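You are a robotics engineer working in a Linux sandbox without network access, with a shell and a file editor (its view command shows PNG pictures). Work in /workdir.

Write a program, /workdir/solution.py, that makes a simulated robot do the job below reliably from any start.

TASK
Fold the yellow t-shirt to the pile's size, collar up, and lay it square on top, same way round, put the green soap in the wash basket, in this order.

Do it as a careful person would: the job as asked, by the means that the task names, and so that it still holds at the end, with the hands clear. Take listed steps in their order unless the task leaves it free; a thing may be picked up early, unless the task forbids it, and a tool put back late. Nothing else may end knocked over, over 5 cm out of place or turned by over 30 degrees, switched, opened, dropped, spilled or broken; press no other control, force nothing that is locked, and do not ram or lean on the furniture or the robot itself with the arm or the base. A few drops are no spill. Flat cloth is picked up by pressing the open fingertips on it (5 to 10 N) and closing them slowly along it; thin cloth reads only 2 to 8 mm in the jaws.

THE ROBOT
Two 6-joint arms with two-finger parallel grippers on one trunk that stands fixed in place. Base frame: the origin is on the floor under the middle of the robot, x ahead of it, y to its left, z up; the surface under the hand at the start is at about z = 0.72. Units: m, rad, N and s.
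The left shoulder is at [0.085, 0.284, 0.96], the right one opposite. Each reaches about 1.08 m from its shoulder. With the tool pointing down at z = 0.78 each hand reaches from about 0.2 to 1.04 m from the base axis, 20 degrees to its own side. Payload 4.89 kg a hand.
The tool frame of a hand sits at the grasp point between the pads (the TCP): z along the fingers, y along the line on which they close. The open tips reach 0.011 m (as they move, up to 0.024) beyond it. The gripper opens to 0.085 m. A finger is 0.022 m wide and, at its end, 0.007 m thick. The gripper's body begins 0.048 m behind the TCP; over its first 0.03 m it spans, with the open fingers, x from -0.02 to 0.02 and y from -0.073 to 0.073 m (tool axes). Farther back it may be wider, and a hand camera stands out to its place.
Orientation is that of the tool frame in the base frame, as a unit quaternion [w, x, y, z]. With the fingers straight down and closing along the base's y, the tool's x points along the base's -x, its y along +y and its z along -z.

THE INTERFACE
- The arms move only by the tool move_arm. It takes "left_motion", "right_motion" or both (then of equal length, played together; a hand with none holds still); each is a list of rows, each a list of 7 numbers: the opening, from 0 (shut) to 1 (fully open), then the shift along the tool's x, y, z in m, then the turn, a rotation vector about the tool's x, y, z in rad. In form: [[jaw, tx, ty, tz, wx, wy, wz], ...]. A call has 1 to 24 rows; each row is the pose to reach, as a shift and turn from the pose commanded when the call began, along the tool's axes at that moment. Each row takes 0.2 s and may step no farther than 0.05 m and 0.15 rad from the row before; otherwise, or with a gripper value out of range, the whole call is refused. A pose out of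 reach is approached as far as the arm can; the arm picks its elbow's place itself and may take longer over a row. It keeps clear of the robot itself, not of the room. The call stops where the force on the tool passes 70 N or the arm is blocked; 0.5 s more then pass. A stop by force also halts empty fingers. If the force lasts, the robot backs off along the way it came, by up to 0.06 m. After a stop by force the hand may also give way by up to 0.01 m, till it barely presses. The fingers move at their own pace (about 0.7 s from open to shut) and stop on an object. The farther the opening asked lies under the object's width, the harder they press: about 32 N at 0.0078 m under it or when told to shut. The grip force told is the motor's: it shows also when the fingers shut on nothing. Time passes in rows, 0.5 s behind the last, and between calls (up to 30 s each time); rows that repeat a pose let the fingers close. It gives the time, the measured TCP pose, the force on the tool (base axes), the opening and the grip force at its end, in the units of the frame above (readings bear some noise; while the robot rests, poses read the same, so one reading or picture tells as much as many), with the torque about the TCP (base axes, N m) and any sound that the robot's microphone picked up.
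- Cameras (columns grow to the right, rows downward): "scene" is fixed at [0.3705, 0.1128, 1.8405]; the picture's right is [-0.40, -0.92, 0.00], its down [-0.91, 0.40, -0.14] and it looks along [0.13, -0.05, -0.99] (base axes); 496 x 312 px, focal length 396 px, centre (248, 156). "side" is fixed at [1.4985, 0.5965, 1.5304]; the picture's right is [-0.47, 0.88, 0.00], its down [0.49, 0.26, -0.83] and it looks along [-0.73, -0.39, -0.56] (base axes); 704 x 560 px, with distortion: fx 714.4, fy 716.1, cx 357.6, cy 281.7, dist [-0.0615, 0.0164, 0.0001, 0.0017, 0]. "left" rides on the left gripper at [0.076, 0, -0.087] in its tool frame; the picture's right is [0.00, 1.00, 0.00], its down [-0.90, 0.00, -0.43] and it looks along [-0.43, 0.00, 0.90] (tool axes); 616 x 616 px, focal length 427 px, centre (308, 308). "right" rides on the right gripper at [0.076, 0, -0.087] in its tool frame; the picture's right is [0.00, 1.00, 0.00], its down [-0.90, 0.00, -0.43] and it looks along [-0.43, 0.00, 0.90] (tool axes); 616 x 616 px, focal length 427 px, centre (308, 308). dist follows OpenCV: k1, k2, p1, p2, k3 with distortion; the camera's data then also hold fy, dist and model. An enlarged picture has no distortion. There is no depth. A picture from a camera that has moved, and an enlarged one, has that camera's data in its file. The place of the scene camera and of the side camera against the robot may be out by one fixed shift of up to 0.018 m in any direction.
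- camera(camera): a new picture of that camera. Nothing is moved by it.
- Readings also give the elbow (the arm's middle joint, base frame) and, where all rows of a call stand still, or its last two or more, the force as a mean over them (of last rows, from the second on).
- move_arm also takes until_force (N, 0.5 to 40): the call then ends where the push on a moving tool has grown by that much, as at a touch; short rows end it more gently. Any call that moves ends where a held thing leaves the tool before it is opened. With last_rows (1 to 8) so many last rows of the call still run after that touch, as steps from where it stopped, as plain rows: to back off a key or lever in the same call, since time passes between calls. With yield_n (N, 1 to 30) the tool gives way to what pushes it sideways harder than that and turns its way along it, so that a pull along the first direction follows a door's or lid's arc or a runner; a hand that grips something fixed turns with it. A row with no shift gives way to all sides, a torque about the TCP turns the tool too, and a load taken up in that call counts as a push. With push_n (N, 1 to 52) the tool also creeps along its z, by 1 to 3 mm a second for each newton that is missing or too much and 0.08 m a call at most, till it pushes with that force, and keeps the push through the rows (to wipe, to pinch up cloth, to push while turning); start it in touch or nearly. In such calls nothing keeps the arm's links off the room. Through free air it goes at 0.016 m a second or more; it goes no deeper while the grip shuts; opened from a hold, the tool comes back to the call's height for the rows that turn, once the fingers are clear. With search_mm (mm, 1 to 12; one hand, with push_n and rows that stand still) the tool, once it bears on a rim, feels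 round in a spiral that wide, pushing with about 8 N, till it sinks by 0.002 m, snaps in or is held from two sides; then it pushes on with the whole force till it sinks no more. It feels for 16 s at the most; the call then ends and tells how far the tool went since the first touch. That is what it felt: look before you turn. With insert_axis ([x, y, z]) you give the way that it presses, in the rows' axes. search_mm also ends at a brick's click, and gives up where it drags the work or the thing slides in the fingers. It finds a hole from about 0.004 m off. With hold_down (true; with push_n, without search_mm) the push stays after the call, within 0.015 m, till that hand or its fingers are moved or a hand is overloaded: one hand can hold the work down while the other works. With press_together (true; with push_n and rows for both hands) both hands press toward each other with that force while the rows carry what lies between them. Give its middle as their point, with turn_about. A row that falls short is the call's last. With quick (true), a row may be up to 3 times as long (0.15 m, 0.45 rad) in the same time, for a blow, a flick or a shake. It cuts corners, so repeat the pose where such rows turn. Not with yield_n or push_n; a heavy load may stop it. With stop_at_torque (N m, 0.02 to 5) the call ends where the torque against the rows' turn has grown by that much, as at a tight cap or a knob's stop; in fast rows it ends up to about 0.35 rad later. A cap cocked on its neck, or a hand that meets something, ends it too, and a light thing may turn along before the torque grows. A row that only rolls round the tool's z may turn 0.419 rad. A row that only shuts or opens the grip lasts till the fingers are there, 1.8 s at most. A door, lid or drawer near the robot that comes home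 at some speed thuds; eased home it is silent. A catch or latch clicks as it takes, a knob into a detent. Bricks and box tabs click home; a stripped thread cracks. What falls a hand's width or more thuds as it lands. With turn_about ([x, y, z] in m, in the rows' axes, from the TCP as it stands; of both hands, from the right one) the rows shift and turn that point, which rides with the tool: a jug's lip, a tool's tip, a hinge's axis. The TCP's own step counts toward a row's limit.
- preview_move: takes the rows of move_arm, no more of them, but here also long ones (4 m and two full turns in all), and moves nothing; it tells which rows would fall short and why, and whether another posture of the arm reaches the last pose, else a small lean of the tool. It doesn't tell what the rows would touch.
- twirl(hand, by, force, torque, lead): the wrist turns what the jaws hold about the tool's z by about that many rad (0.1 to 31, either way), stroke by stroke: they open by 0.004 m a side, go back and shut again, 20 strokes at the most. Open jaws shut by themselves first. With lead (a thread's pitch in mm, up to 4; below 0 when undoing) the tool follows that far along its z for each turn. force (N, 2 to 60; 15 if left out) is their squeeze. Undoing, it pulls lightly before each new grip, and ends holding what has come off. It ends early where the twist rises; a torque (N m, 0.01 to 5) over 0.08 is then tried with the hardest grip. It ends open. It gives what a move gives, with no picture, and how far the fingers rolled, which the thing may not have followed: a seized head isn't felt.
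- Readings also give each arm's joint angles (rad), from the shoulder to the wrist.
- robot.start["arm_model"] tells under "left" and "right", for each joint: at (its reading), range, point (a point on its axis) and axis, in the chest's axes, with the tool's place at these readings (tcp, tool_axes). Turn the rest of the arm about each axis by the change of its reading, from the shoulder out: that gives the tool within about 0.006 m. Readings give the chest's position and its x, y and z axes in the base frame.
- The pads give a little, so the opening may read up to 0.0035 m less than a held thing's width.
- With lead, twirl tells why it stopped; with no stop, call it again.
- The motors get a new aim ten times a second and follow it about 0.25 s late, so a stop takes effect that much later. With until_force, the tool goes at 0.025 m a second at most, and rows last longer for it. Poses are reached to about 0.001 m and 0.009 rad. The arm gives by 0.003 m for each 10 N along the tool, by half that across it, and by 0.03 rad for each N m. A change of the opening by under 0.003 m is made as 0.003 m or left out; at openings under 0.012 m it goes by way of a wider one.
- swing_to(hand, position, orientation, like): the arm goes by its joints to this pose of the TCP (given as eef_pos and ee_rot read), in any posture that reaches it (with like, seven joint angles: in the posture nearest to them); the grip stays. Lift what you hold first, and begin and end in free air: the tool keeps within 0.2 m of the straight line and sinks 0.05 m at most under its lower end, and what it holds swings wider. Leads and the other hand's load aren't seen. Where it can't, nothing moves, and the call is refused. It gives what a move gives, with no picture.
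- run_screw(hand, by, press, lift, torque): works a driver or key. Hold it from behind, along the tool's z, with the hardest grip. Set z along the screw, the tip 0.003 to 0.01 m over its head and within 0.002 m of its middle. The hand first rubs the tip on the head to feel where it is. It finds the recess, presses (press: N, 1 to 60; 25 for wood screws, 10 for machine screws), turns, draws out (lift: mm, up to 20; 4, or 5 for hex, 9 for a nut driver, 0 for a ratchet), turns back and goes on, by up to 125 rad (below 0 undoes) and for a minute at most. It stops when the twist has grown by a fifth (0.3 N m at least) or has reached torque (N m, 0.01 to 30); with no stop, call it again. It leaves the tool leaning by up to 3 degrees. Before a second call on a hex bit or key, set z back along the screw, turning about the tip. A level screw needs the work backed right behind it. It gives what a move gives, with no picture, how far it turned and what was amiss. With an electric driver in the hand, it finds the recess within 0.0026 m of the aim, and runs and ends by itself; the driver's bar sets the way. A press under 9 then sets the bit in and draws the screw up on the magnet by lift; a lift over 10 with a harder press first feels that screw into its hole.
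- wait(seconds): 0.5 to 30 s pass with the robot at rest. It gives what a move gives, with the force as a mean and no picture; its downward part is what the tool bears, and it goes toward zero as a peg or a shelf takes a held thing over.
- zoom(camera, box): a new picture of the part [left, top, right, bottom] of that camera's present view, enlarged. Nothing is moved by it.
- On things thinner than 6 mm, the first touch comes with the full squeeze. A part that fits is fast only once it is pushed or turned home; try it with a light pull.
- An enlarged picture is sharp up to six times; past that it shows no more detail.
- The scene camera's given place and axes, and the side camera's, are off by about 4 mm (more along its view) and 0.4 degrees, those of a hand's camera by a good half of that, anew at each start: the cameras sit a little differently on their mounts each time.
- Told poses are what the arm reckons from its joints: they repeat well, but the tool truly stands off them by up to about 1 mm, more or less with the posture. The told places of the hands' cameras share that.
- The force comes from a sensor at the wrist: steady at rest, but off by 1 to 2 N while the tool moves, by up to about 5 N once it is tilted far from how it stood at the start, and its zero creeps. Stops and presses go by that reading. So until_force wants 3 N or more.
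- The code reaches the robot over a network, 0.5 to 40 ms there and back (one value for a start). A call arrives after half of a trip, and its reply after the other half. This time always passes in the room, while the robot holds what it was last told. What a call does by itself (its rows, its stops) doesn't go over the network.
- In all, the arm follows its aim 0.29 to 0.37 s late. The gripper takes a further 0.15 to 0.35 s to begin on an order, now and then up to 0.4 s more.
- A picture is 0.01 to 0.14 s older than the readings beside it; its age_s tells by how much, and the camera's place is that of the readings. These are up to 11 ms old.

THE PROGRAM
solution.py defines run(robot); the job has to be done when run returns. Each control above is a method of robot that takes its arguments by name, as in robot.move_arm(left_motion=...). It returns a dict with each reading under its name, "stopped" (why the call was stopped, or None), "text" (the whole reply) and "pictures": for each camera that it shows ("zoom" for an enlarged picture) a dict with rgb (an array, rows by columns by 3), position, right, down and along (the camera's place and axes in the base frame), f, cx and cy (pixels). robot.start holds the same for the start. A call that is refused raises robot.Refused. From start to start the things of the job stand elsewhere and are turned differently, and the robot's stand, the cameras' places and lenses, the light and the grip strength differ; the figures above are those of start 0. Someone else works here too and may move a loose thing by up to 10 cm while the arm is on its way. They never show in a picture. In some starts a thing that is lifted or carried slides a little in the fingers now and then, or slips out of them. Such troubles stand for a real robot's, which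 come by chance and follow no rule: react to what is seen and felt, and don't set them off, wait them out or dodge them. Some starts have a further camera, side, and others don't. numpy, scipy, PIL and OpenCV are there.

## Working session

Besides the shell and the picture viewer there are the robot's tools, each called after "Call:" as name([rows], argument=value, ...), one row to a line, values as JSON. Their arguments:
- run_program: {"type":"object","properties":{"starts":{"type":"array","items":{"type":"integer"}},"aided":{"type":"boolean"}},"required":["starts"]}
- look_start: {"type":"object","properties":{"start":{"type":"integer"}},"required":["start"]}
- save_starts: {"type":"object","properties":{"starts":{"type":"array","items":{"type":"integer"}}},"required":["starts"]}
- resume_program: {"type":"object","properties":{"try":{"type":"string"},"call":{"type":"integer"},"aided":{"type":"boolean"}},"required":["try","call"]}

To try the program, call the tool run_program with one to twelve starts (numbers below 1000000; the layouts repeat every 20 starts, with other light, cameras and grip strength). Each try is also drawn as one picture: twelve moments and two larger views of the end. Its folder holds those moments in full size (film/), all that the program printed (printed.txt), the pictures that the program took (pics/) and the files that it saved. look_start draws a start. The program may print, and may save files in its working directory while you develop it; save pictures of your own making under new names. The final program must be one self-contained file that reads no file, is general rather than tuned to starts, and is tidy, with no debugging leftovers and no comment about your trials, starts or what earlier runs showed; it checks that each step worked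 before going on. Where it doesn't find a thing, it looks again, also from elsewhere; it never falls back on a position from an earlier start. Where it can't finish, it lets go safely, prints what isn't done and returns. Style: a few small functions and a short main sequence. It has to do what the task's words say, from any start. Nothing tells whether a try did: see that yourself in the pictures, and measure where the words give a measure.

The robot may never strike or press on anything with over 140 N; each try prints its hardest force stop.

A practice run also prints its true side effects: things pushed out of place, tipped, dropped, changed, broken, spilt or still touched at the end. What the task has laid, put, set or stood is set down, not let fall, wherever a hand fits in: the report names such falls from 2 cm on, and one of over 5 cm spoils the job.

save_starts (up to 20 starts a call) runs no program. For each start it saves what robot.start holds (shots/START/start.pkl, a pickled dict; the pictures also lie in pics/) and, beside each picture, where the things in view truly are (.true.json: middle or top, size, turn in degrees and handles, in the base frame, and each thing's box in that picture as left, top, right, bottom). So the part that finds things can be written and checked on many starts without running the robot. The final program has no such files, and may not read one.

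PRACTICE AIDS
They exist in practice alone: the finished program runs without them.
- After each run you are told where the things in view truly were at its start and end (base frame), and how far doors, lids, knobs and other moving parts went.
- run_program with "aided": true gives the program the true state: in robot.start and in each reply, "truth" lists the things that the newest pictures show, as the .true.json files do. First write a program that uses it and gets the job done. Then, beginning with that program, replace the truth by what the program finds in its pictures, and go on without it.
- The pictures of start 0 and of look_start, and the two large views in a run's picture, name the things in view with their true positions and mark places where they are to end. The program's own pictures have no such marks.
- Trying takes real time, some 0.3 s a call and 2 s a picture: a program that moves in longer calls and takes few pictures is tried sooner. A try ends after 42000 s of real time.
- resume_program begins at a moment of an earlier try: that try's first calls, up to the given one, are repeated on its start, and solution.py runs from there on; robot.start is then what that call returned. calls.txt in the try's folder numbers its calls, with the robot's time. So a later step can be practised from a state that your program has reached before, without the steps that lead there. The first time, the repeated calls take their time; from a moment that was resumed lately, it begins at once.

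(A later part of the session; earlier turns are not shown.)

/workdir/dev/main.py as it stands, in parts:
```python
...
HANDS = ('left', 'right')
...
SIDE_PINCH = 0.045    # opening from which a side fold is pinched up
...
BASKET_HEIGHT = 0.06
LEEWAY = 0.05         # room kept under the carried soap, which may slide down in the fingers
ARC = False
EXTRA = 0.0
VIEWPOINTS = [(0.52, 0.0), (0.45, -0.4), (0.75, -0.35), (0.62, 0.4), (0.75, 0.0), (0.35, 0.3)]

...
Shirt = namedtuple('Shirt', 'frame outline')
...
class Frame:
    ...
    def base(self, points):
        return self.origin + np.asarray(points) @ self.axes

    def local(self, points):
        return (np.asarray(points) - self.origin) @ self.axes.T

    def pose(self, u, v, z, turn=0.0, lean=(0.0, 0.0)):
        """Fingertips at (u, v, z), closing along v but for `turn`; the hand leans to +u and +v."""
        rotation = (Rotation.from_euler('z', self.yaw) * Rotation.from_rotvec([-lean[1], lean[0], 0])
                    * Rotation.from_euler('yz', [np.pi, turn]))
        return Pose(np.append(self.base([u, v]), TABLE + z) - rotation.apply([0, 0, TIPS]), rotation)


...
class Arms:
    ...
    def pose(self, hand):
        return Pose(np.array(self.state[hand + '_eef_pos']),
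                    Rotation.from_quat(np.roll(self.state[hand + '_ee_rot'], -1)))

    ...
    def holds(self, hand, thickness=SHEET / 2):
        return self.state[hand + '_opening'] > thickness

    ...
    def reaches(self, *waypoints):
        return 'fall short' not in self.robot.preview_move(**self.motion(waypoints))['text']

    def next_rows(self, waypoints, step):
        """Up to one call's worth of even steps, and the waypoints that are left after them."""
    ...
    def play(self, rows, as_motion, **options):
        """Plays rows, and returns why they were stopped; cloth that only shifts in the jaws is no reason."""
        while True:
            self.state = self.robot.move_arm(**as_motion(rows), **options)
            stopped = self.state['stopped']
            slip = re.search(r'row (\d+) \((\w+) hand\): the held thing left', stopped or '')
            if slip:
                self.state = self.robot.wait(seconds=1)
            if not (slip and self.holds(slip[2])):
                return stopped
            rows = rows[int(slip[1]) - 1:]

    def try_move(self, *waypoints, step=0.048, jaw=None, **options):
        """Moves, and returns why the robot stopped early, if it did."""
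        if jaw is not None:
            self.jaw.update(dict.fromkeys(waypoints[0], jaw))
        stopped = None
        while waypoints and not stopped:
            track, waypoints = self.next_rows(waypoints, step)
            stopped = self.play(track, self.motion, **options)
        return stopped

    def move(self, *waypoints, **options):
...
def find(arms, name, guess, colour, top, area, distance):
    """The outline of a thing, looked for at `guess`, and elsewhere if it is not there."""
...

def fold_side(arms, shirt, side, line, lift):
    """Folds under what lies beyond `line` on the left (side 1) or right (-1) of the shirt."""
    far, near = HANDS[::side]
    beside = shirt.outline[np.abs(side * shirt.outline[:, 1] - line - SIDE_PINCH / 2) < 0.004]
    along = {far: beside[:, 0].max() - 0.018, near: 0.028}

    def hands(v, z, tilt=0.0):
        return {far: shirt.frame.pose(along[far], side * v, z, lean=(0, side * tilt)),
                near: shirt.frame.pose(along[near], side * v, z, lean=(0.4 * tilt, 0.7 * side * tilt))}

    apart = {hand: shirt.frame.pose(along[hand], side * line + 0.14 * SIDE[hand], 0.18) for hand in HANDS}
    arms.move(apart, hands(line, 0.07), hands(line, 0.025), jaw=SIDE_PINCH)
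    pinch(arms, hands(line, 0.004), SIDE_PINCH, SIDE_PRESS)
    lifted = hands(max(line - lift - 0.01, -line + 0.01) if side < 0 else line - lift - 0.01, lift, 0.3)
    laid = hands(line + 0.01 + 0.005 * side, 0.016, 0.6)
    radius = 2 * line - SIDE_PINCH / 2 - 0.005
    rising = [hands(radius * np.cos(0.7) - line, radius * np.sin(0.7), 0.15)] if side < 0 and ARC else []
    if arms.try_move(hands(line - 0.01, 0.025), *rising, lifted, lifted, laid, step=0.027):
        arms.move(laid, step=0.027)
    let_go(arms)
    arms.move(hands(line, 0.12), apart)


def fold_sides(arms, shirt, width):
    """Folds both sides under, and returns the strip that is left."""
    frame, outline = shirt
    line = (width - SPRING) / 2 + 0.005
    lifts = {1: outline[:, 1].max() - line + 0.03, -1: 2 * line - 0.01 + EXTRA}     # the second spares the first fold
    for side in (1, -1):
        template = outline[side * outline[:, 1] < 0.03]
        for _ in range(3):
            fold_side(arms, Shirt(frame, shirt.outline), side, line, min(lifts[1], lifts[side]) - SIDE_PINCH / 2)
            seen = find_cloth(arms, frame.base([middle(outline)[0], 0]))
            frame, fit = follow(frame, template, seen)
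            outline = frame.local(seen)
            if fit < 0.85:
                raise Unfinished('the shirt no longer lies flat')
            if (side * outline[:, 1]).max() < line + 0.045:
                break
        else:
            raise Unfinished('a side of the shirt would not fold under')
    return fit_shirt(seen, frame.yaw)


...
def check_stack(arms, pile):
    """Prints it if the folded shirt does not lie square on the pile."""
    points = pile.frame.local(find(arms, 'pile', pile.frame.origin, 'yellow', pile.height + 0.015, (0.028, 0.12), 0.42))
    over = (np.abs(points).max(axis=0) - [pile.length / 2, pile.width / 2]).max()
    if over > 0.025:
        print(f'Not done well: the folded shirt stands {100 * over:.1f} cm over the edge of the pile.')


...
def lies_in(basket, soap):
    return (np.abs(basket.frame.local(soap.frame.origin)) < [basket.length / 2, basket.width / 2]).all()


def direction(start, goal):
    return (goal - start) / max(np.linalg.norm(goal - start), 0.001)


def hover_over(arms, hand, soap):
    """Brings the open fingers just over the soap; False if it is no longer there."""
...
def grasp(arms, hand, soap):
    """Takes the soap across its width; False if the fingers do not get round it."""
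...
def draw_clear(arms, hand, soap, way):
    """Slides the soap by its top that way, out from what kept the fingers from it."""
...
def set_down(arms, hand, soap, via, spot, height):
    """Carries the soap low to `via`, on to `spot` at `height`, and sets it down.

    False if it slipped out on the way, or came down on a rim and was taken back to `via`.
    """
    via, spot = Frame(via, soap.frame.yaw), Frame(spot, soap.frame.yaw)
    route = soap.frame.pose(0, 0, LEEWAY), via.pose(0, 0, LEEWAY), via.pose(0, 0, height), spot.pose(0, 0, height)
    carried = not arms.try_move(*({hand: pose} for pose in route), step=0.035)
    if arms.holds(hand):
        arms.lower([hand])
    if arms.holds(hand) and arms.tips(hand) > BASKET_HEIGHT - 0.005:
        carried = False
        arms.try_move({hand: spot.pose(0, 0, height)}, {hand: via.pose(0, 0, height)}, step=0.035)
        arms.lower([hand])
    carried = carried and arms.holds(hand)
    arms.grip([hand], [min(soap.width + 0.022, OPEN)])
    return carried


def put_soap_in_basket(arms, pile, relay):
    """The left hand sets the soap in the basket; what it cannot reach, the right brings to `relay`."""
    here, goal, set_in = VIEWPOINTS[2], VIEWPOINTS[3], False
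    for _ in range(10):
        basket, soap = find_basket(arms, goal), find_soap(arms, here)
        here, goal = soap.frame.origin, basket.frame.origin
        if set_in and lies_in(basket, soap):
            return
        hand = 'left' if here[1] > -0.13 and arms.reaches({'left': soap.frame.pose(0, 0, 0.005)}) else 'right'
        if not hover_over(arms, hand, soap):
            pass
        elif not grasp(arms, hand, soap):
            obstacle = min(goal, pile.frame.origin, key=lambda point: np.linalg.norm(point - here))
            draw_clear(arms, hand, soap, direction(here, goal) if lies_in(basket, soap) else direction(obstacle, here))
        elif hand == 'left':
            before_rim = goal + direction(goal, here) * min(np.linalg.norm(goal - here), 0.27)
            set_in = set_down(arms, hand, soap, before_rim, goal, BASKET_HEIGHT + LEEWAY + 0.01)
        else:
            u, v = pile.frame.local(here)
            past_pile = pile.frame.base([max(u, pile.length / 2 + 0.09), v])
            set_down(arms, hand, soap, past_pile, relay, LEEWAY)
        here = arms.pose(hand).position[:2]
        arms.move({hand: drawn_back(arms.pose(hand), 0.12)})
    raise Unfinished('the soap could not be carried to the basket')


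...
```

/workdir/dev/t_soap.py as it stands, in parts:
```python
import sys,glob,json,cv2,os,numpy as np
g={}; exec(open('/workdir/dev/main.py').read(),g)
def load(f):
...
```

```bash
cd /workdir; for n in 4000 4001 4002 4003 4004 4005 4006 4007 4008 4009 4010 4011; do echo == $n; grep '## variant\|## strip\|## end\|## pat' runs/011_start$n/log.txt | sed 's/, /,/g' | cut -c1-330; done
```

```text
== 4000
## variant {'EXTRA': 0,'ARC': False,'PAT': True}
## strip len 434 [[-92,94],[-90,90],[-90,88],[-88,88],[-89,92]] pile [222,185,41] du,dv [2,-1] dyaw 0.1
## strip outline [[3,96,8],[4,-95,14],[418,-85,1],[414,94,5]] own [[-1,41,2],[0,-30,1],[334,-35,7],[352,-4,7]] neck [[426,-1,2]] top 0.748 0.52
## end outline [[83,103,51],[-107,84,66],[-107,-87,67],[90,-97,55]] own [[83,73,46],[85,-54,48],[27,-1,46],[39,19,48]] neck [[101,-1,43]] top 0.797 0.29
## pat 51
## pat 49
## pat 50
## end patted outline [[83,103,52],[-111,87,58],[-111,-89,57],[90,-96,56]] own [[83,73,46],[85,-54,48],[25,-2,48],[39,19,47]] neck [[101,-1,43]] top 0.795 0.29
== 4001
## variant {'EXTRA': 0.015,'ARC': False}
## strip len 439 [[-93,93],[-89,89],[-89,87],[-88,88],[-89,90]] pile [224,186,40] du,dv [2,-1] dyaw -0.0
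## strip outline [[413,91,9],[-3,96,9],[3,-97,9],[421,-80,18]] own [[-6,39,2],[-4,-30,1],[343,63,7],[344,16,11]] neck [[425,-5,2]] top 0.742 0.51
## end outline [[-106,83,64],[-115,-82,62],[94,-91,60],[88,99,48]] own [[95,53,49],[93,-34,51],[34,53,59],[29,8,62]] neck [[100,-11,49]] top 0.8 0.28
== 4002
## variant {'EXTRA': 0.03,'ARC': False,'PAT': True}
## strip len 433 [[-102,95],[-92,93],[-90,90],[-90,89],[-92,92]] pile [222,185,40] du,dv [0,-1] dyaw 0.6
## strip outline [[419,92,8],[2,101,5],[12,-105,2],[420,-80,21]] own [[-1,44,2],[6,-70,2],[350,38,6],[345,-54,1]] neck [[426,5,2]] top 0.747 0.53
## end outline [[-105,79,69],[-104,-84,67],[92,-91,47],[91,98,48]] own [[79,34,49],[70,-63,44],[44,35,65],[25,-23,47]] neck [[100,9,43]] top 0.8 0.29
## pat 49
## pat 50
## pat 52
## end patted outline [[-111,81,59],[-110,-84,63],[94,-91,49],[91,97,48]] own [[79,34,50],[70,-64,45],[44,35,65],[20,-25,46]] neck [[98,9,43]] top 0.797 0.29
== 4003
## variant {'EXTRA': 0,'ARC': True}
## strip len 441 [[-89,87],[-87,88],[-88,86],[-88,87],[-90,91]] pile [225,188,40] du,dv [-3,-5] dyaw 0.2
## strip outline [[418,87,2],[6,86,5],[5,-92,11],[428,-86,17]] own [[4,28,2],[3,-27,1],[352,35,4],[349,-61,1]] neck [[432,-10,2]] top 0.743 0.51
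## end outline [[-111,80,61],[-117,-92,59],[92,-98,49],[86,84,57]] own [[74,29,56],[78,-38,48],[28,42,61],[33,-10,51]] neck [[94,-17,43]] top 0.8 0.28
== 4004
## variant {'EXTRA': 0.015,'ARC': True,'PAT': True}
## strip len 434 [[-92,91],[-91,92],[-91,90],[-89,88],[-90,90]] pile [228,190,40] du,dv [-1,0] dyaw -0.3
## strip outline [[418,87,8],[0,93,8],[3,-91,16],[418,-83,15]] own [[-3,37,2],[3,-29,1],[352,56,6],[340,-58,1]] neck [[426,4,2]] top 0.745 0.53
## end outline [[-110,92,56],[-116,-83,62],[93,-96,54],[97,94,46]] own [[69,73,45],[61,-34,45],[54,35,57],[32,4,48]] neck [[104,-5,43]] top 0.801 0.3
## pat 50
## pat 59
## pat 51
## end patted outline [[-114,96,58],[-117,-82,62],[94,-96,54],[97,93,46]] own [[69,73,44],[61,-34,45],[54,35,56],[33,6,47]] neck [[103,-5,43]] top 0.798 0.3
== 4005
## variant {'EXTRA': 0.03,'ARC': True}
## strip len 441 [[-94,113],[-91,91],[-90,90],[-90,90],[-92,93]] pile [225,187,40] du,dv [-1,-3] dyaw 0.2
## strip outline [[418,89,2],[17,112,2],[7,-100,13],[423,-93,12]] own [[11,89,2],[2,-39,1],[345,63,6],[343,-57,1]] neck [[430,-6,2]] top 0.744 0.52
## end outline [[80,96,46],[-109,82,63],[-107,-93,62],[92,-98,48]] own [[80,53,54],[72,-24,54],[33,40,63],[36,-29,59]] neck [[95,-9,43]] top 0.798 0.27
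== 4006
## variant {'EXTRA': 0.015,'ARC': True}
## strip len 443 [[-96,92],[-90,90],[-89,89],[-88,88],[-89,90]] pile [224,188,40] du,dv [-3,2] dyaw 0.0
## strip outline [[423,88,10],[3,91,12],[7,-97,10],[420,-85,1]] own [[-1,38,2],[5,-32,1],[348,63,5],[330,-53,1]] neck [[431,4,2]] top 0.742 0.52
## end outline [[79,99,35],[-104,93,51],[-113,-79,64],[79,-102,49]] own [[89,15,53],[89,-59,46],[27,62,63],[34,-20,58]] neck [[98,5,50]] top 0.802 0.28
== 4007
## variant {'EXTRA': 0.015,'ARC': False,'PAT': True}
## strip len 437 [[-92,91],[-89,90],[-89,89],[-88,87],[-90,90]] pile [225,188,38] du,dv [0,-3] dyaw 0.3
## strip outline [[423,84,9],[6,90,15],[4,-93,13],[428,-82,16]] own [[5,30,2],[1,-30,1],[347,62,5],[343,-60,1]] neck [[431,-5,2]] top 0.74 0.51
## end outline [[93,81,48],[-105,84,64],[-110,-87,60],[89,-106,52]] own [[69,37,44],[80,-58,46],[33,43,65],[21,-19,46]] neck [[96,-19,43]] top 0.796 0.28
== 4008
## variant {'EXTRA': 0.03,'ARC': False}
## strip len 433 [[-92,90],[-89,90],[-90,89],[-88,88],[-89,91]] pile [224,187,40] du,dv [-1,-1] dyaw 0.7
## strip outline [[3,93,14],[5,-90,2],[421,-84,10],[417,93,2]] own [[0,33,2],[2,-32,1],[332,30,9],[342,51,14]] neck [[426,3,2]] top 0.749 0.52
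## end outline [[-104,87,63],[-109,-77,62],[96,-97,49],[90,97,44]] own [[70,40,56],[79,-43,46],[29,30,57],[31,50,69]] neck [[105,1,43]] top 0.799 0.29
== 4009
## variant {'EXTRA': 0,'ARC': True,'PAT': True}
## strip len 435 [[-94,101],[-90,90],[-88,89],[-87,86],[-87,88]] pile [224,187,41] du,dv [0,-1] dyaw 0.1
## strip outline [[417,86,7],[13,102,8],[2,-94,12],[419,-88,11]] own [[7,86,2],[-1,-33,1],[344,36,5],[309,-16,1]] neck [[426,-2,2]] top 0.748 0.52
## end outline [[87,88,61],[-108,81,60],[-119,-88,61],[88,-103,45]] own [[86,59,49],[74,-24,52],[31,37,64],[24,8,53]] neck [[97,-9,43]] top 0.8 0.28
## pat 49
## pat 49
## pat 51
## end patted outline [[85,87,62],[-109,81,56],[-120,-88,56],[88,-103,45]] own [[85,58,48],[75,-25,52],[28,37,61],[26,7,48]] neck [[96,-8,43]] top 0.798 0.28
== 4010
## variant {'EXTRA': 0.015,'ARC': True}
## strip len 439 [[-92,91],[-86,87],[-84,84],[-83,82],[-84,83]] pile [224,187,41] du,dv [-2,-2] dyaw 0.4
## strip outline [[425,80,9],[4,93,13],[4,-90,13],[425,-77,17]] own [[-2,29,2],[1,-29,1],[343,57,5],[326,-60,1]] neck [[430,0,2]] top 0.744 0.49
## end outline [[-115,83,64],[-108,-85,60],[100,-73,55],[87,95,47]] own [[77,11,48],[72,-24,47],[18,65,58],[27,-15,51]] neck [[97,6,43]] top 0.795 0.26
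== 4011
## variant {'EXTRA': 0.03,'ARC': True,'PAT': True}
## strip len 436 [[-96,94],[-90,91],[-88,88],[-87,87],[-89,89]] pile [224,187,39] du,dv [0,-3] dyaw -0.0
## strip outline [[412,87,1],[0,92,14],[3,-98,17],[424,-81,16]] own [[-3,46,2],[0,-35,1],[344,65,6],[337,-60,1]] neck [[427,-4,2]] top 0.742 0.53
## end outline [[87,93,53],[-103,87,59],[-105,-89,59],[100,-86,55]] own [[87,55,50],[83,-20,51],[27,54,63],[37,21,46]] neck [[99,-6,44]] top 0.801 0.28
## pat 49
## pat 50
## pat 53
## end patted outline [[87,92,54],[-105,87,51],[-110,-90,52],[100,-86,56]] own [[87,56,49],[83,-20,51],[27,54,62],[36,21,47]] neck [[99,-6,44]] top 0.799 0.28
```

```bash
cd /workdir; cat dev/endv.py; python dev/endv.py 011 4004,4005,4006,4010,4011,4001 420
```

```text
import sys,glob,cv2,numpy as np,os,json
# usage: endv.py PREFIX [ncol] [w]: the picture of check_stack (right hand) cropped, and the zoom right after it
pre=sys.argv[1]; sel=sys.argv[2].split(',') if len(sys.argv)>2 and sys.argv[2]!='all' else None
w=int(sys.argv[3]) if len(sys.argv)>3 else 400; nc=int(sys.argv[4]) if len(sys.argv)>4 else 4
ims=[]
for d in sorted(glob.glob(f'/workdir/runs/{pre}_start*'),key=lambda d:int(d.split('start')[1])):
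    n=d.split('start')[1]
    if sel and n not in sel: continue
    fs=sorted(glob.glob(d+'/pics/*.png')); z=[i for i,f in enumerate(fs) if 'zoom' in f]
    if not z: continue
    for f in (fs[z[-1]-1],fs[z[-1]]):
        r=cv2.imread(f)
        if 'zoom' not in f:
            H=r.shape[0]; r=r[int(H*.1):int(H*.72),int(H*.19):int(H*.81)]
        r=cv2.resize(r,(w,w),interpolation=cv2.INTER_AREA); cv2.putText(r,n,(3,16),0,0.6,(0,0,255),2); ims.append(r)
while len(ims)%nc: ims.append(np.zeros((w,w,3),np.uint8))
cv2.imwrite('/workdir/dev/v.png',np.vstack([np.hstack(ims[i:i+nc]) for i in range(0,len(ims),nc)]))
```

View /workdir/dev/v.png

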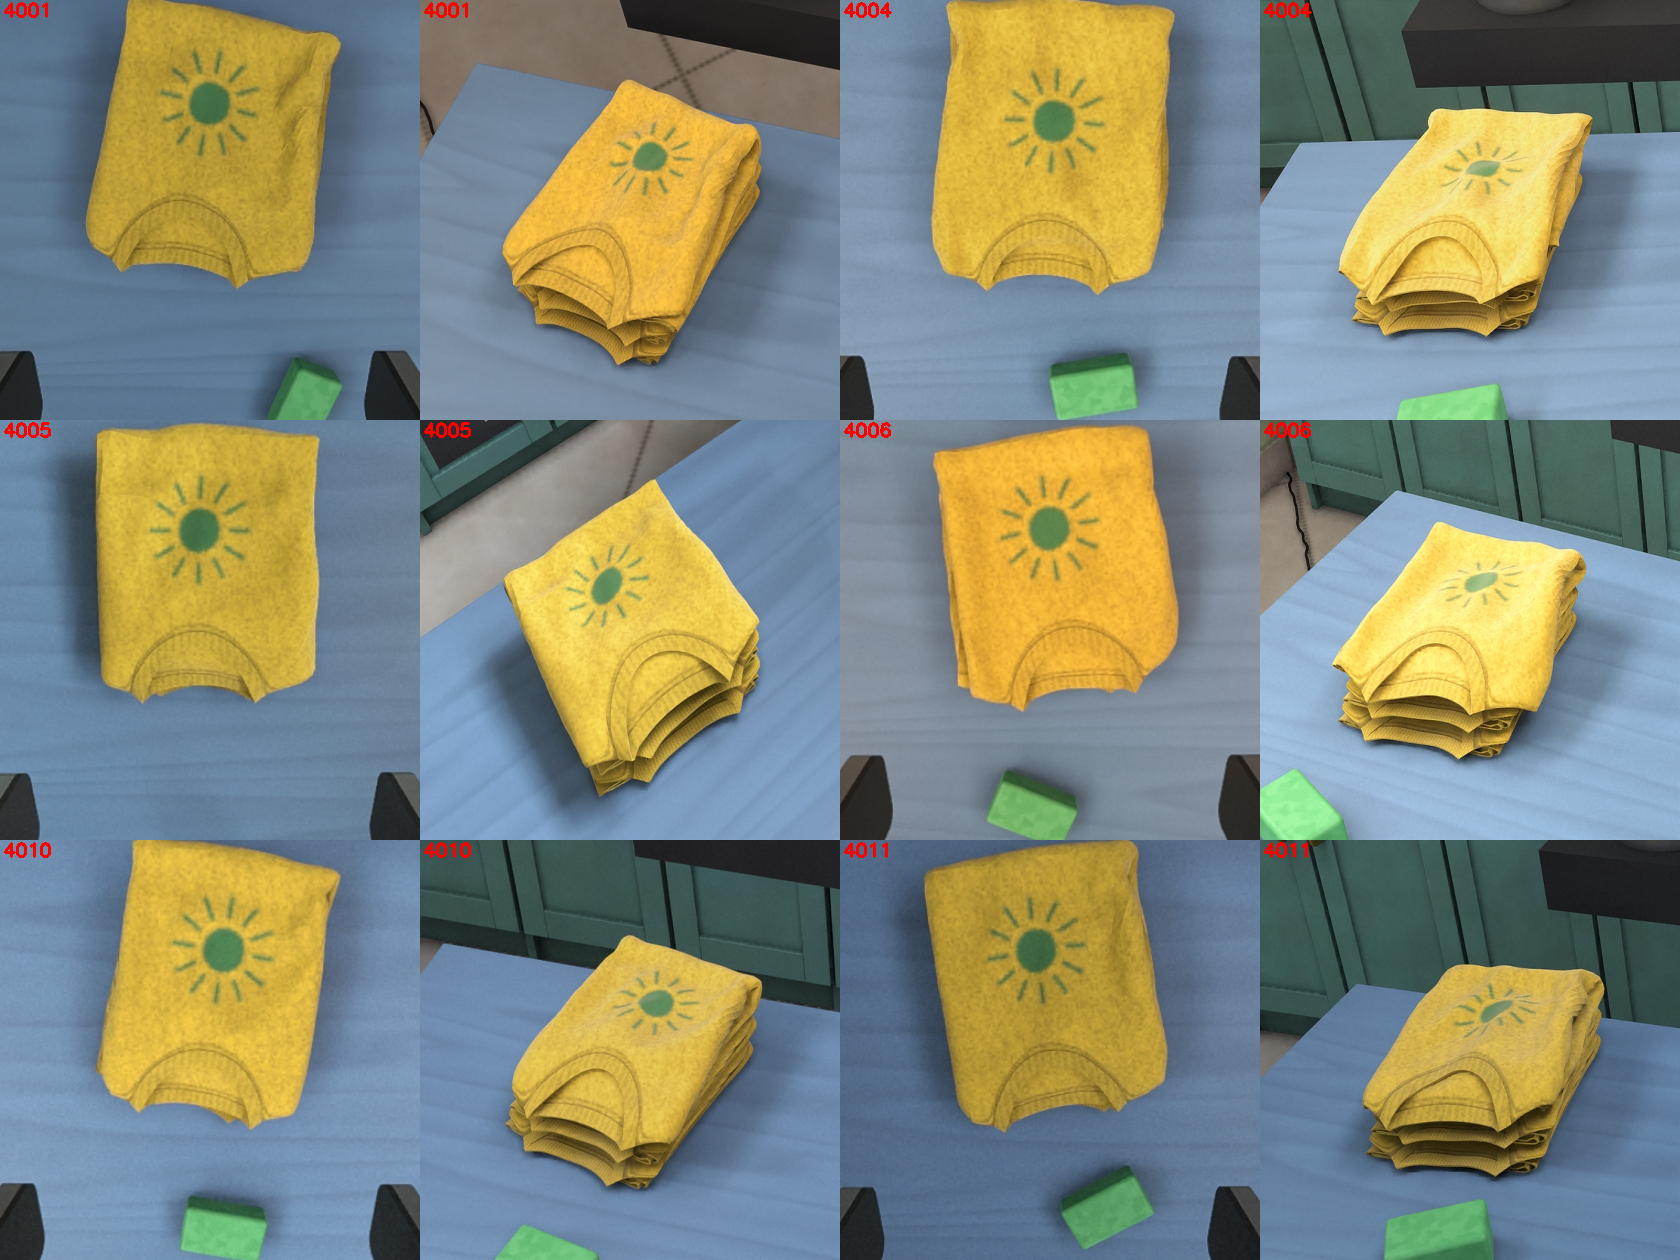

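```bash
cd /workdir; cp dev/main.py dev/main_011.py; python - <<'EOF'
p='dev/main.py'; s=open(p).read()
def rep(a,b):
    global s
    assert s.count(a)==1,(s.count(a),a)
    s=s.replace(a,b)
rep("ARC = False\nEXTRA = 0.0\n","")
rep('''        """Plays rows, and returns why they were stopped; cloth that only shifts in the jaws is no reason."""
        while True:
''','''        """Plays rows, and returns why they were stopped; what only shifts in the jaws is no reason."""
        for _ in range(8):
''')
rep('''            if not (slip and self.holds(slip[2])):
                return stopped
            rows = rows[int(slip[1]) - 1:]
''','''            if not (slip and self.holds(slip[2])):
                break
            rows = rows[int(slip[1]) - 1:]
        return stopped
''')
rep('''        stopped = None
        while waypoints and not stopped:
            track, waypoints = self.next_rows(waypoints, step)
            stopped = self.play(track, self.motion, **options)
        return stopped
''','''        for _ in range(12):
            track, waypoints = self.next_rows(waypoints, step)
            stopped = self.play(track, self.motion, **options)
            if stopped or not waypoints:
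                return stopped
        return 'the arm does not get there'
''')
rep('''def fold_side(arms, shirt, side, line, lift):
    """Folds under what lies beyond `line` on the left (side 1) or right (-1) of the shirt."""
    far, near = HANDS[::side]
''','''def lifting_way(shirt, side, line):
    """The (v, z, tilt) through which a pinched side is lifted until its sleeve hangs free."""
    lift = shirt.outline[:, 1].max() - line + 0.03 - SIDE_PINCH / 2
    if side > 0:
        return [(line - lift - 0.01, lift, 0.3)]
    radius = 2 * line - SIDE_PINCH / 2      # it swings up about the left fold, which has to stay down
    lift = min(lift, radius + 0.01)
    return [((radius - 0.005) * np.cos(0.7) - line, (radius - 0.005) * np.sin(0.7), 0.15),
            (max(line - lift - 0.01, 0.01 - line), lift, 0.3)]


def fold_side(arms, shirt, side, line):
    """Folds under what lies beyond `line` on the left (side 1) or right (-1) of the shirt."""
    far, near = HANDS[::side]
''')
rep('''    lifted = hands(max(line - lift - 0.01, -line + 0.01) if side < 0 else line - lift - 0.01, lift, 0.3)
    laid = hands(line + 0.01 + 0.005 * side, 0.016, 0.6)
    radius = 2 * line - SIDE_PINCH / 2 - 0.005
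    rising = [hands(radius * np.cos(0.7) - line, radius * np.sin(0.7), 0.15)] if side < 0 and ARC else []
    if arms.try_move(hands(line - 0.01, 0.025), *rising, lifted, lifted, laid, step=0.027):
''','''    lifting = [hands(*point) for point in lifting_way(shirt, side, line)]
    laid = hands(line + 0.01 + 0.005 * side, 0.016, 0.6)
    if arms.try_move(hands(line - 0.01, 0.025), *lifting, lifting[-1], laid, step=0.027):
''')
rep('''    lifts = {1: outline[:, 1].max() - line + 0.03, -1: 2 * line - 0.01 + EXTRA}     # the second spares the first fold
''','')
rep("fold_side(arms, Shirt(frame, shirt.outline), side, line, min(lifts[1], lifts[side]) - SIDE_PINCH / 2)","fold_side(arms, Shirt(frame, shirt.outline), side, line)")
rep('''    points = pile.frame.local(find(arms, 'pile', pile.frame.origin, 'yellow', pile.height + 0.015, (0.028, 0.12), 0.42))
    over = (np.abs(points).max(axis=0) - [pile.length / 2, pile.width / 2]).max()
''','''    outline = find(arms, 'pile', pile.frame.origin, 'yellow', pile.height + 0.015, (0.028, 0.12), 0.42)
    over = (np.abs(pile.frame.local(outline)).max(axis=0) - [pile.length / 2, pile.width / 2]).max()
''')
rep('''def put_soap_in_basket(arms, pile, relay):
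''','''def move_soap(arms, hand, soap, basket, pile, relay):
    """One go at the soap under the open fingers; True if it was set down in the basket."""
    here, goal = soap.frame.origin, basket.frame.origin
    if not grasp(arms, hand, soap):
        obstacle = min(goal, pile.frame.origin, key=lambda point: np.linalg.norm(point - here))
        way = direction(here, goal) if lies_in(basket, soap) else direction(obstacle, here)
        draw_clear(arms, hand, soap, way)
    elif hand == 'left':
        before_rim = goal + direction(goal, here) * min(np.linalg.norm(goal - here), 0.27)
        return set_down(arms, hand, soap, before_rim, goal, BASKET_HEIGHT + LEEWAY + 0.01)
    else:
        u, v = pile.frame.local(here)
        past_pile = pile.frame.base([max(u, pile.length / 2 + 0.09), v])
        set_down(arms, hand, soap, past_pile, relay, LEEWAY)
    return False


def put_soap_in_basket(arms, pile, relay):
''')
rep('''        hand = 'left' if here[1] > -0.13 and arms.reaches({'left': soap.frame.pose(0, 0, 0.005)}) else 'right'
        if not hover_over(arms, hand, soap):
            pass
        elif not grasp(arms, hand, soap):
            obstacle = min(goal, pile.frame.origin, key=lambda point: np.linalg.norm(point - here))
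            draw_clear(arms, hand, soap, direction(here, goal) if lies_in(basket, soap) else direction(obstacle, here))
        elif hand == 'left':
            before_rim = goal + direction(goal, here) * min(np.linalg.norm(goal - here), 0.27)
            set_in = set_down(arms, hand, soap, before_rim, goal, BASKET_HEIGHT + LEEWAY + 0.01)
        else:
            u, v = pile.frame.local(here)
            past_pile = pile.frame.base([max(u, pile.length / 2 + 0.09), v])
            set_down(arms, hand, soap, past_pile, relay, LEEWAY)
''','''        left_reaches = here[1] > -0.13 and arms.reaches({'left': soap.frame.pose(0, 0, 0.005)})
        hand = 'left' if left_reaches else 'right'
        if hover_over(arms, hand, soap):
            set_in = move_soap(arms, hand, soap, basket, pile, relay)
''')
open(p,'w').write(s)
EOF
awk 'length>110{print FILENAME": "FNR": "length}' dev/main.py; sed -n '/^def lifting_way/,/^def pair/p' dev/main.py; cat dev/fake2.py
```

```text
dev/main.py: 502: 114
def lifting_way(shirt, side, line):
    """The (v, z, tilt) through which a pinched side is lifted until its sleeve hangs free."""
    lift = shirt.outline[:, 1].max() - line + 0.03 - SIDE_PINCH / 2
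    if side > 0:
        return [(line - lift - 0.01, lift, 0.3)]
    radius = 2 * line - SIDE_PINCH / 2      # it swings up about the left fold, which has to stay down
    lift = min(lift, radius + 0.01)
    return [((radius - 0.005) * np.cos(0.7) - line, (radius - 0.005) * np.sin(0.7), 0.15),
            (max(line - lift - 0.01, 0.01 - line), lift, 0.3)]


def fold_side(arms, shirt, side, line):
    """Folds under what lies beyond `line` on the left (side 1) or right (-1) of the shirt."""
    far, near = HANDS[::side]
    beside = shirt.outline[np.abs(side * shirt.outline[:, 1] - line - SIDE_PINCH / 2) < 0.004]
    along = {far: beside[:, 0].max() - 0.018, near: 0.028}

    def hands(v, z, tilt=0.0):
        return {far: shirt.frame.pose(along[far], side * v, z, lean=(0, side * tilt)),
                near: shirt.frame.pose(along[near], side * v, z, lean=(0.4 * tilt, 0.7 * side * tilt))}

    apart = {hand: shirt.frame.pose(along[hand], side * line + 0.14 * SIDE[hand], 0.18) for hand in HANDS}
    arms.move(apart, hands(line, 0.07), hands(line, 0.025), jaw=SIDE_PINCH)
    pinch(arms, hands(line, 0.004), SIDE_PINCH, SIDE_PRESS)
    lifting = [hands(*point) for point in lifting_way(shirt, side, line)]
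    laid = hands(line + 0.01 + 0.005 * side, 0.016, 0.6)
    if arms.try_move(hands(line - 0.01, 0.025), *lifting, lifting[-1], laid, step=0.027):
        arms.move(laid, step=0.027)
    let_go(arms)
    arms.move(hands(line, 0.12), apart)


def fold_sides(arms, shirt, width):
    """Folds both sides under, and returns the strip that is left."""
    frame, outline = shirt
    line = (width - SPRING) / 2 + 0.005
    for side in (1, -1):
        template = outline[side * outline[:, 1] < 0.03]
        for _ in range(3):
            fold_side(arms, Shirt(frame, shirt.outline), side, line)
            seen = find_cloth(arms, frame.base([middle(outline)[0], 0]))
            frame, fit = follow(frame, template, seen)
            outline = frame.local(seen)
            if fit < 0.85:
                raise Unfinished('the shirt no longer lies flat')
            if (side * outline[:, 1]).max() < line + 0.045:
                break
        else:
            raise Unfinished('a side of the shirt would not fold under')
    return fit_shirt(seen, frame.yaw)


def pair(frame, u, z, lean=0.0, left_lean=HALF_LEAN, apart=HALF_APART):
"""kinematic stand-in with flat-colour pictures"""
import sys,os; sys.path.insert(0,'/workdir/dev')
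import kin,lib,fake,cv2,numpy as np
from scipy.spatial.transform import Rotation as Rot
HALF=[(0,0.1665),(0.265,0.1665),(0.25,0.207),(0.346,0.258),(0.385,0.17),(0.43,0.072),(0.45,0.055),(0.434,0.03)]
class Fake2(fake.Fake):
    def __init__(s,n):
        super().__init__(n); s.F,s.G,s.T=kin.layout(n%20); s.P=np.array(HALF+[(u,-v) for u,v in HALF[::-1]]); s.rel=0; s.held={h:False for h in kin.HANDS}
        s.soap=np.array(s.T['green soap']['centre']); s.minclear=1
    def move_arm(s,**kw):
        if 'until_force' in kw:
            h=[h for h in kin.HANDS if h+'_motion' in kw][0]; p,R=s.pose(h); floor=0.786 if s.rel==0 and np.linalg.norm(p[:2]-s.G.o[:2])<0.1 else (0.75 if s.held[h] else 0)
            end=(p+R.apply(kw[h+'_motion'][-1][1:4]))
            if end[2]<floor:
                r=super().move_arm(**{h+'_motion':kw[h+'_motion']}); s.st[h+'_eef_pos']=[end[0],end[1],floor]; r=dict(s.st); r['stopped']='force'
                if s.held[h]: s.st[h+'_opening']=r[h+'_opening']=0.05
                return r
        super().move_arm(**kw); was=any(s.held.values())
        for h in kin.HANDS:
            if h+'_motion' in kw:
                now=kw[h+'_motion'][-1][0]==0; p=np.array(s.st[h+'_eef_pos'])
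                if now and (s.held[h]=='soap' or np.linalg.norm(p-s.soap)<0.03): now='soap'; s.soap=p*[1,1,0]+[0,0,0.738]; s.st[h+'_opening']=0.05
                if s.held[h]=='soap': was=False
                s.held[h]=now
        if was and not any(s.held.values()):
            s.rel+=1
            if s.rel==1: s.P[:,1]=np.minimum(s.P[:,1],0.088); s.P[:,1]+=0.028
            if s.rel==2: s.P[:,1]=np.maximum(s.P[:,1],-0.06); s.P[:,1]-=0.02
        return dict(s.st)
    def wait(s,seconds): return dict(s.st)
    def preview_move(s,**kw):
        q=dict(s.q); M={h:kw[h+'_motion'] for h in kin.HANDS if h+'_motion' in kw}
        for i in range(len(next(iter(M.values())))):
            for h,rows in M.items():
                p,R=s.pose(h); q[h],e=kin.ik(h,p+R.apply(rows[i][1:4]),R*Rot.from_rotvec(rows[i][4:]),q[h])
                if e>0.002: return {'text':'would fall short: reach'}
            if min(kin.clear(q['left'],q['right'])[0],kin.selfclear('right',q['right'])[0])<0.035: return {'text':'would fall short: near'}
        return {'text':'ok'}
    def camera(s,camera):
        p,R=s.pose(camera); pic=dict(position=p+R.apply([0.076,0,-0.087]),right=R.apply([0,1,0]),down=R.apply([-0.9044,0,-0.4267]),along=R.apply([-0.4267,0,0.9044]),f=427.4,cx=308,cy=308)
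        im=np.zeros((616,616,3),np.uint8); im[:]=(100,135,185)
        def poly(P,c):
            P=np.array(P)
            if ((P-pic['position'])@pic['along']).min()>0.02: cv2.fillPoly(im,[np.round((lib.project(pic,P)-0.5)*8).astype(np.int32)],c,shift=3)
        rect=lambda F,a,b,z:[F(u*a/2,v*b/2,z) for u,v in((1,1),(1,-1),(-1,-1),(-1,1))]
        if s.rel<3: poly([s.F(u,v,0.003) for u,v in s.P],(215,180,40))
        poly(rect(s.G,0.229,0.189,0.042),(215,180,40)); poly(rect(lib.Frame(s.T['wash basket']['centre'],0),0.28,0.22,0.06),(130,95,60))
        poly(rect(lib.Frame(s.soap,np.radians(s.T['green soap']['yaw'])),0.085,0.05,0.036),(80,170,100))
        pic['rgb']=im; return {**s.st,'pictures':{camera:pic}}
    def zoom(s,camera,box): return {'pictures':{'zoom':None}}
if __name__=='__main__':
    src=open(os.environ.get('SRC','/workdir/solution.py')).read()
    for n in map(int,sys.argv[1:]):
        g={}; exec(src,g); g['start_no']=lambda:n; R=Fake2(n); print('layout',n); g['run'](R); print('  t=%.0f'%R.st['time_s'],'calls',R.n,'soap',np.round(R.soap,2),flush=True)
```

```bash
cd /workdir; python - <<'EOF'
p='dev/main.py'; s=open(p).read()
a='''    route = soap.frame.pose(0, 0, LEEWAY), via.pose(0, 0, LEEWAY), via.pose(0, 0, height), spot.pose(0, 0, height)
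    carried = not arms.try_move(*({hand: pose} for pose in route), step=0.035)
'''
b='''    route = [(soap.frame, LEEWAY), (via, LEEWAY), (via, height), (spot, height)]
    carried = not arms.try_move(*({hand: place.pose(0, 0, z)} for place, z in route), step=0.035)
'''
assert s.count(a)==1; open(p,'w').write(s.replace(a,b))
EOF
time SRC=dev/main.py python dev/fake2.py 0 3 7 13 18 | grep -v w3; cp dev/main.py solution.py
```

```text
layout 0
  t=133 calls 66 soap [0.59 0.43 0.74]
layout 3
  t=136 calls 64 soap [0.64 0.38 0.74]
layout 7
  t=135 calls 68 soap [0.54 0.33 0.74]
layout 13
  t=135 calls 68 soap [0.69 0.33 0.74]
layout 18
  t=135 calls 64 soap [0.64 0.43 0.74]
real	0m21.643s
user	0m21.055s
sys	0m0.401s
```

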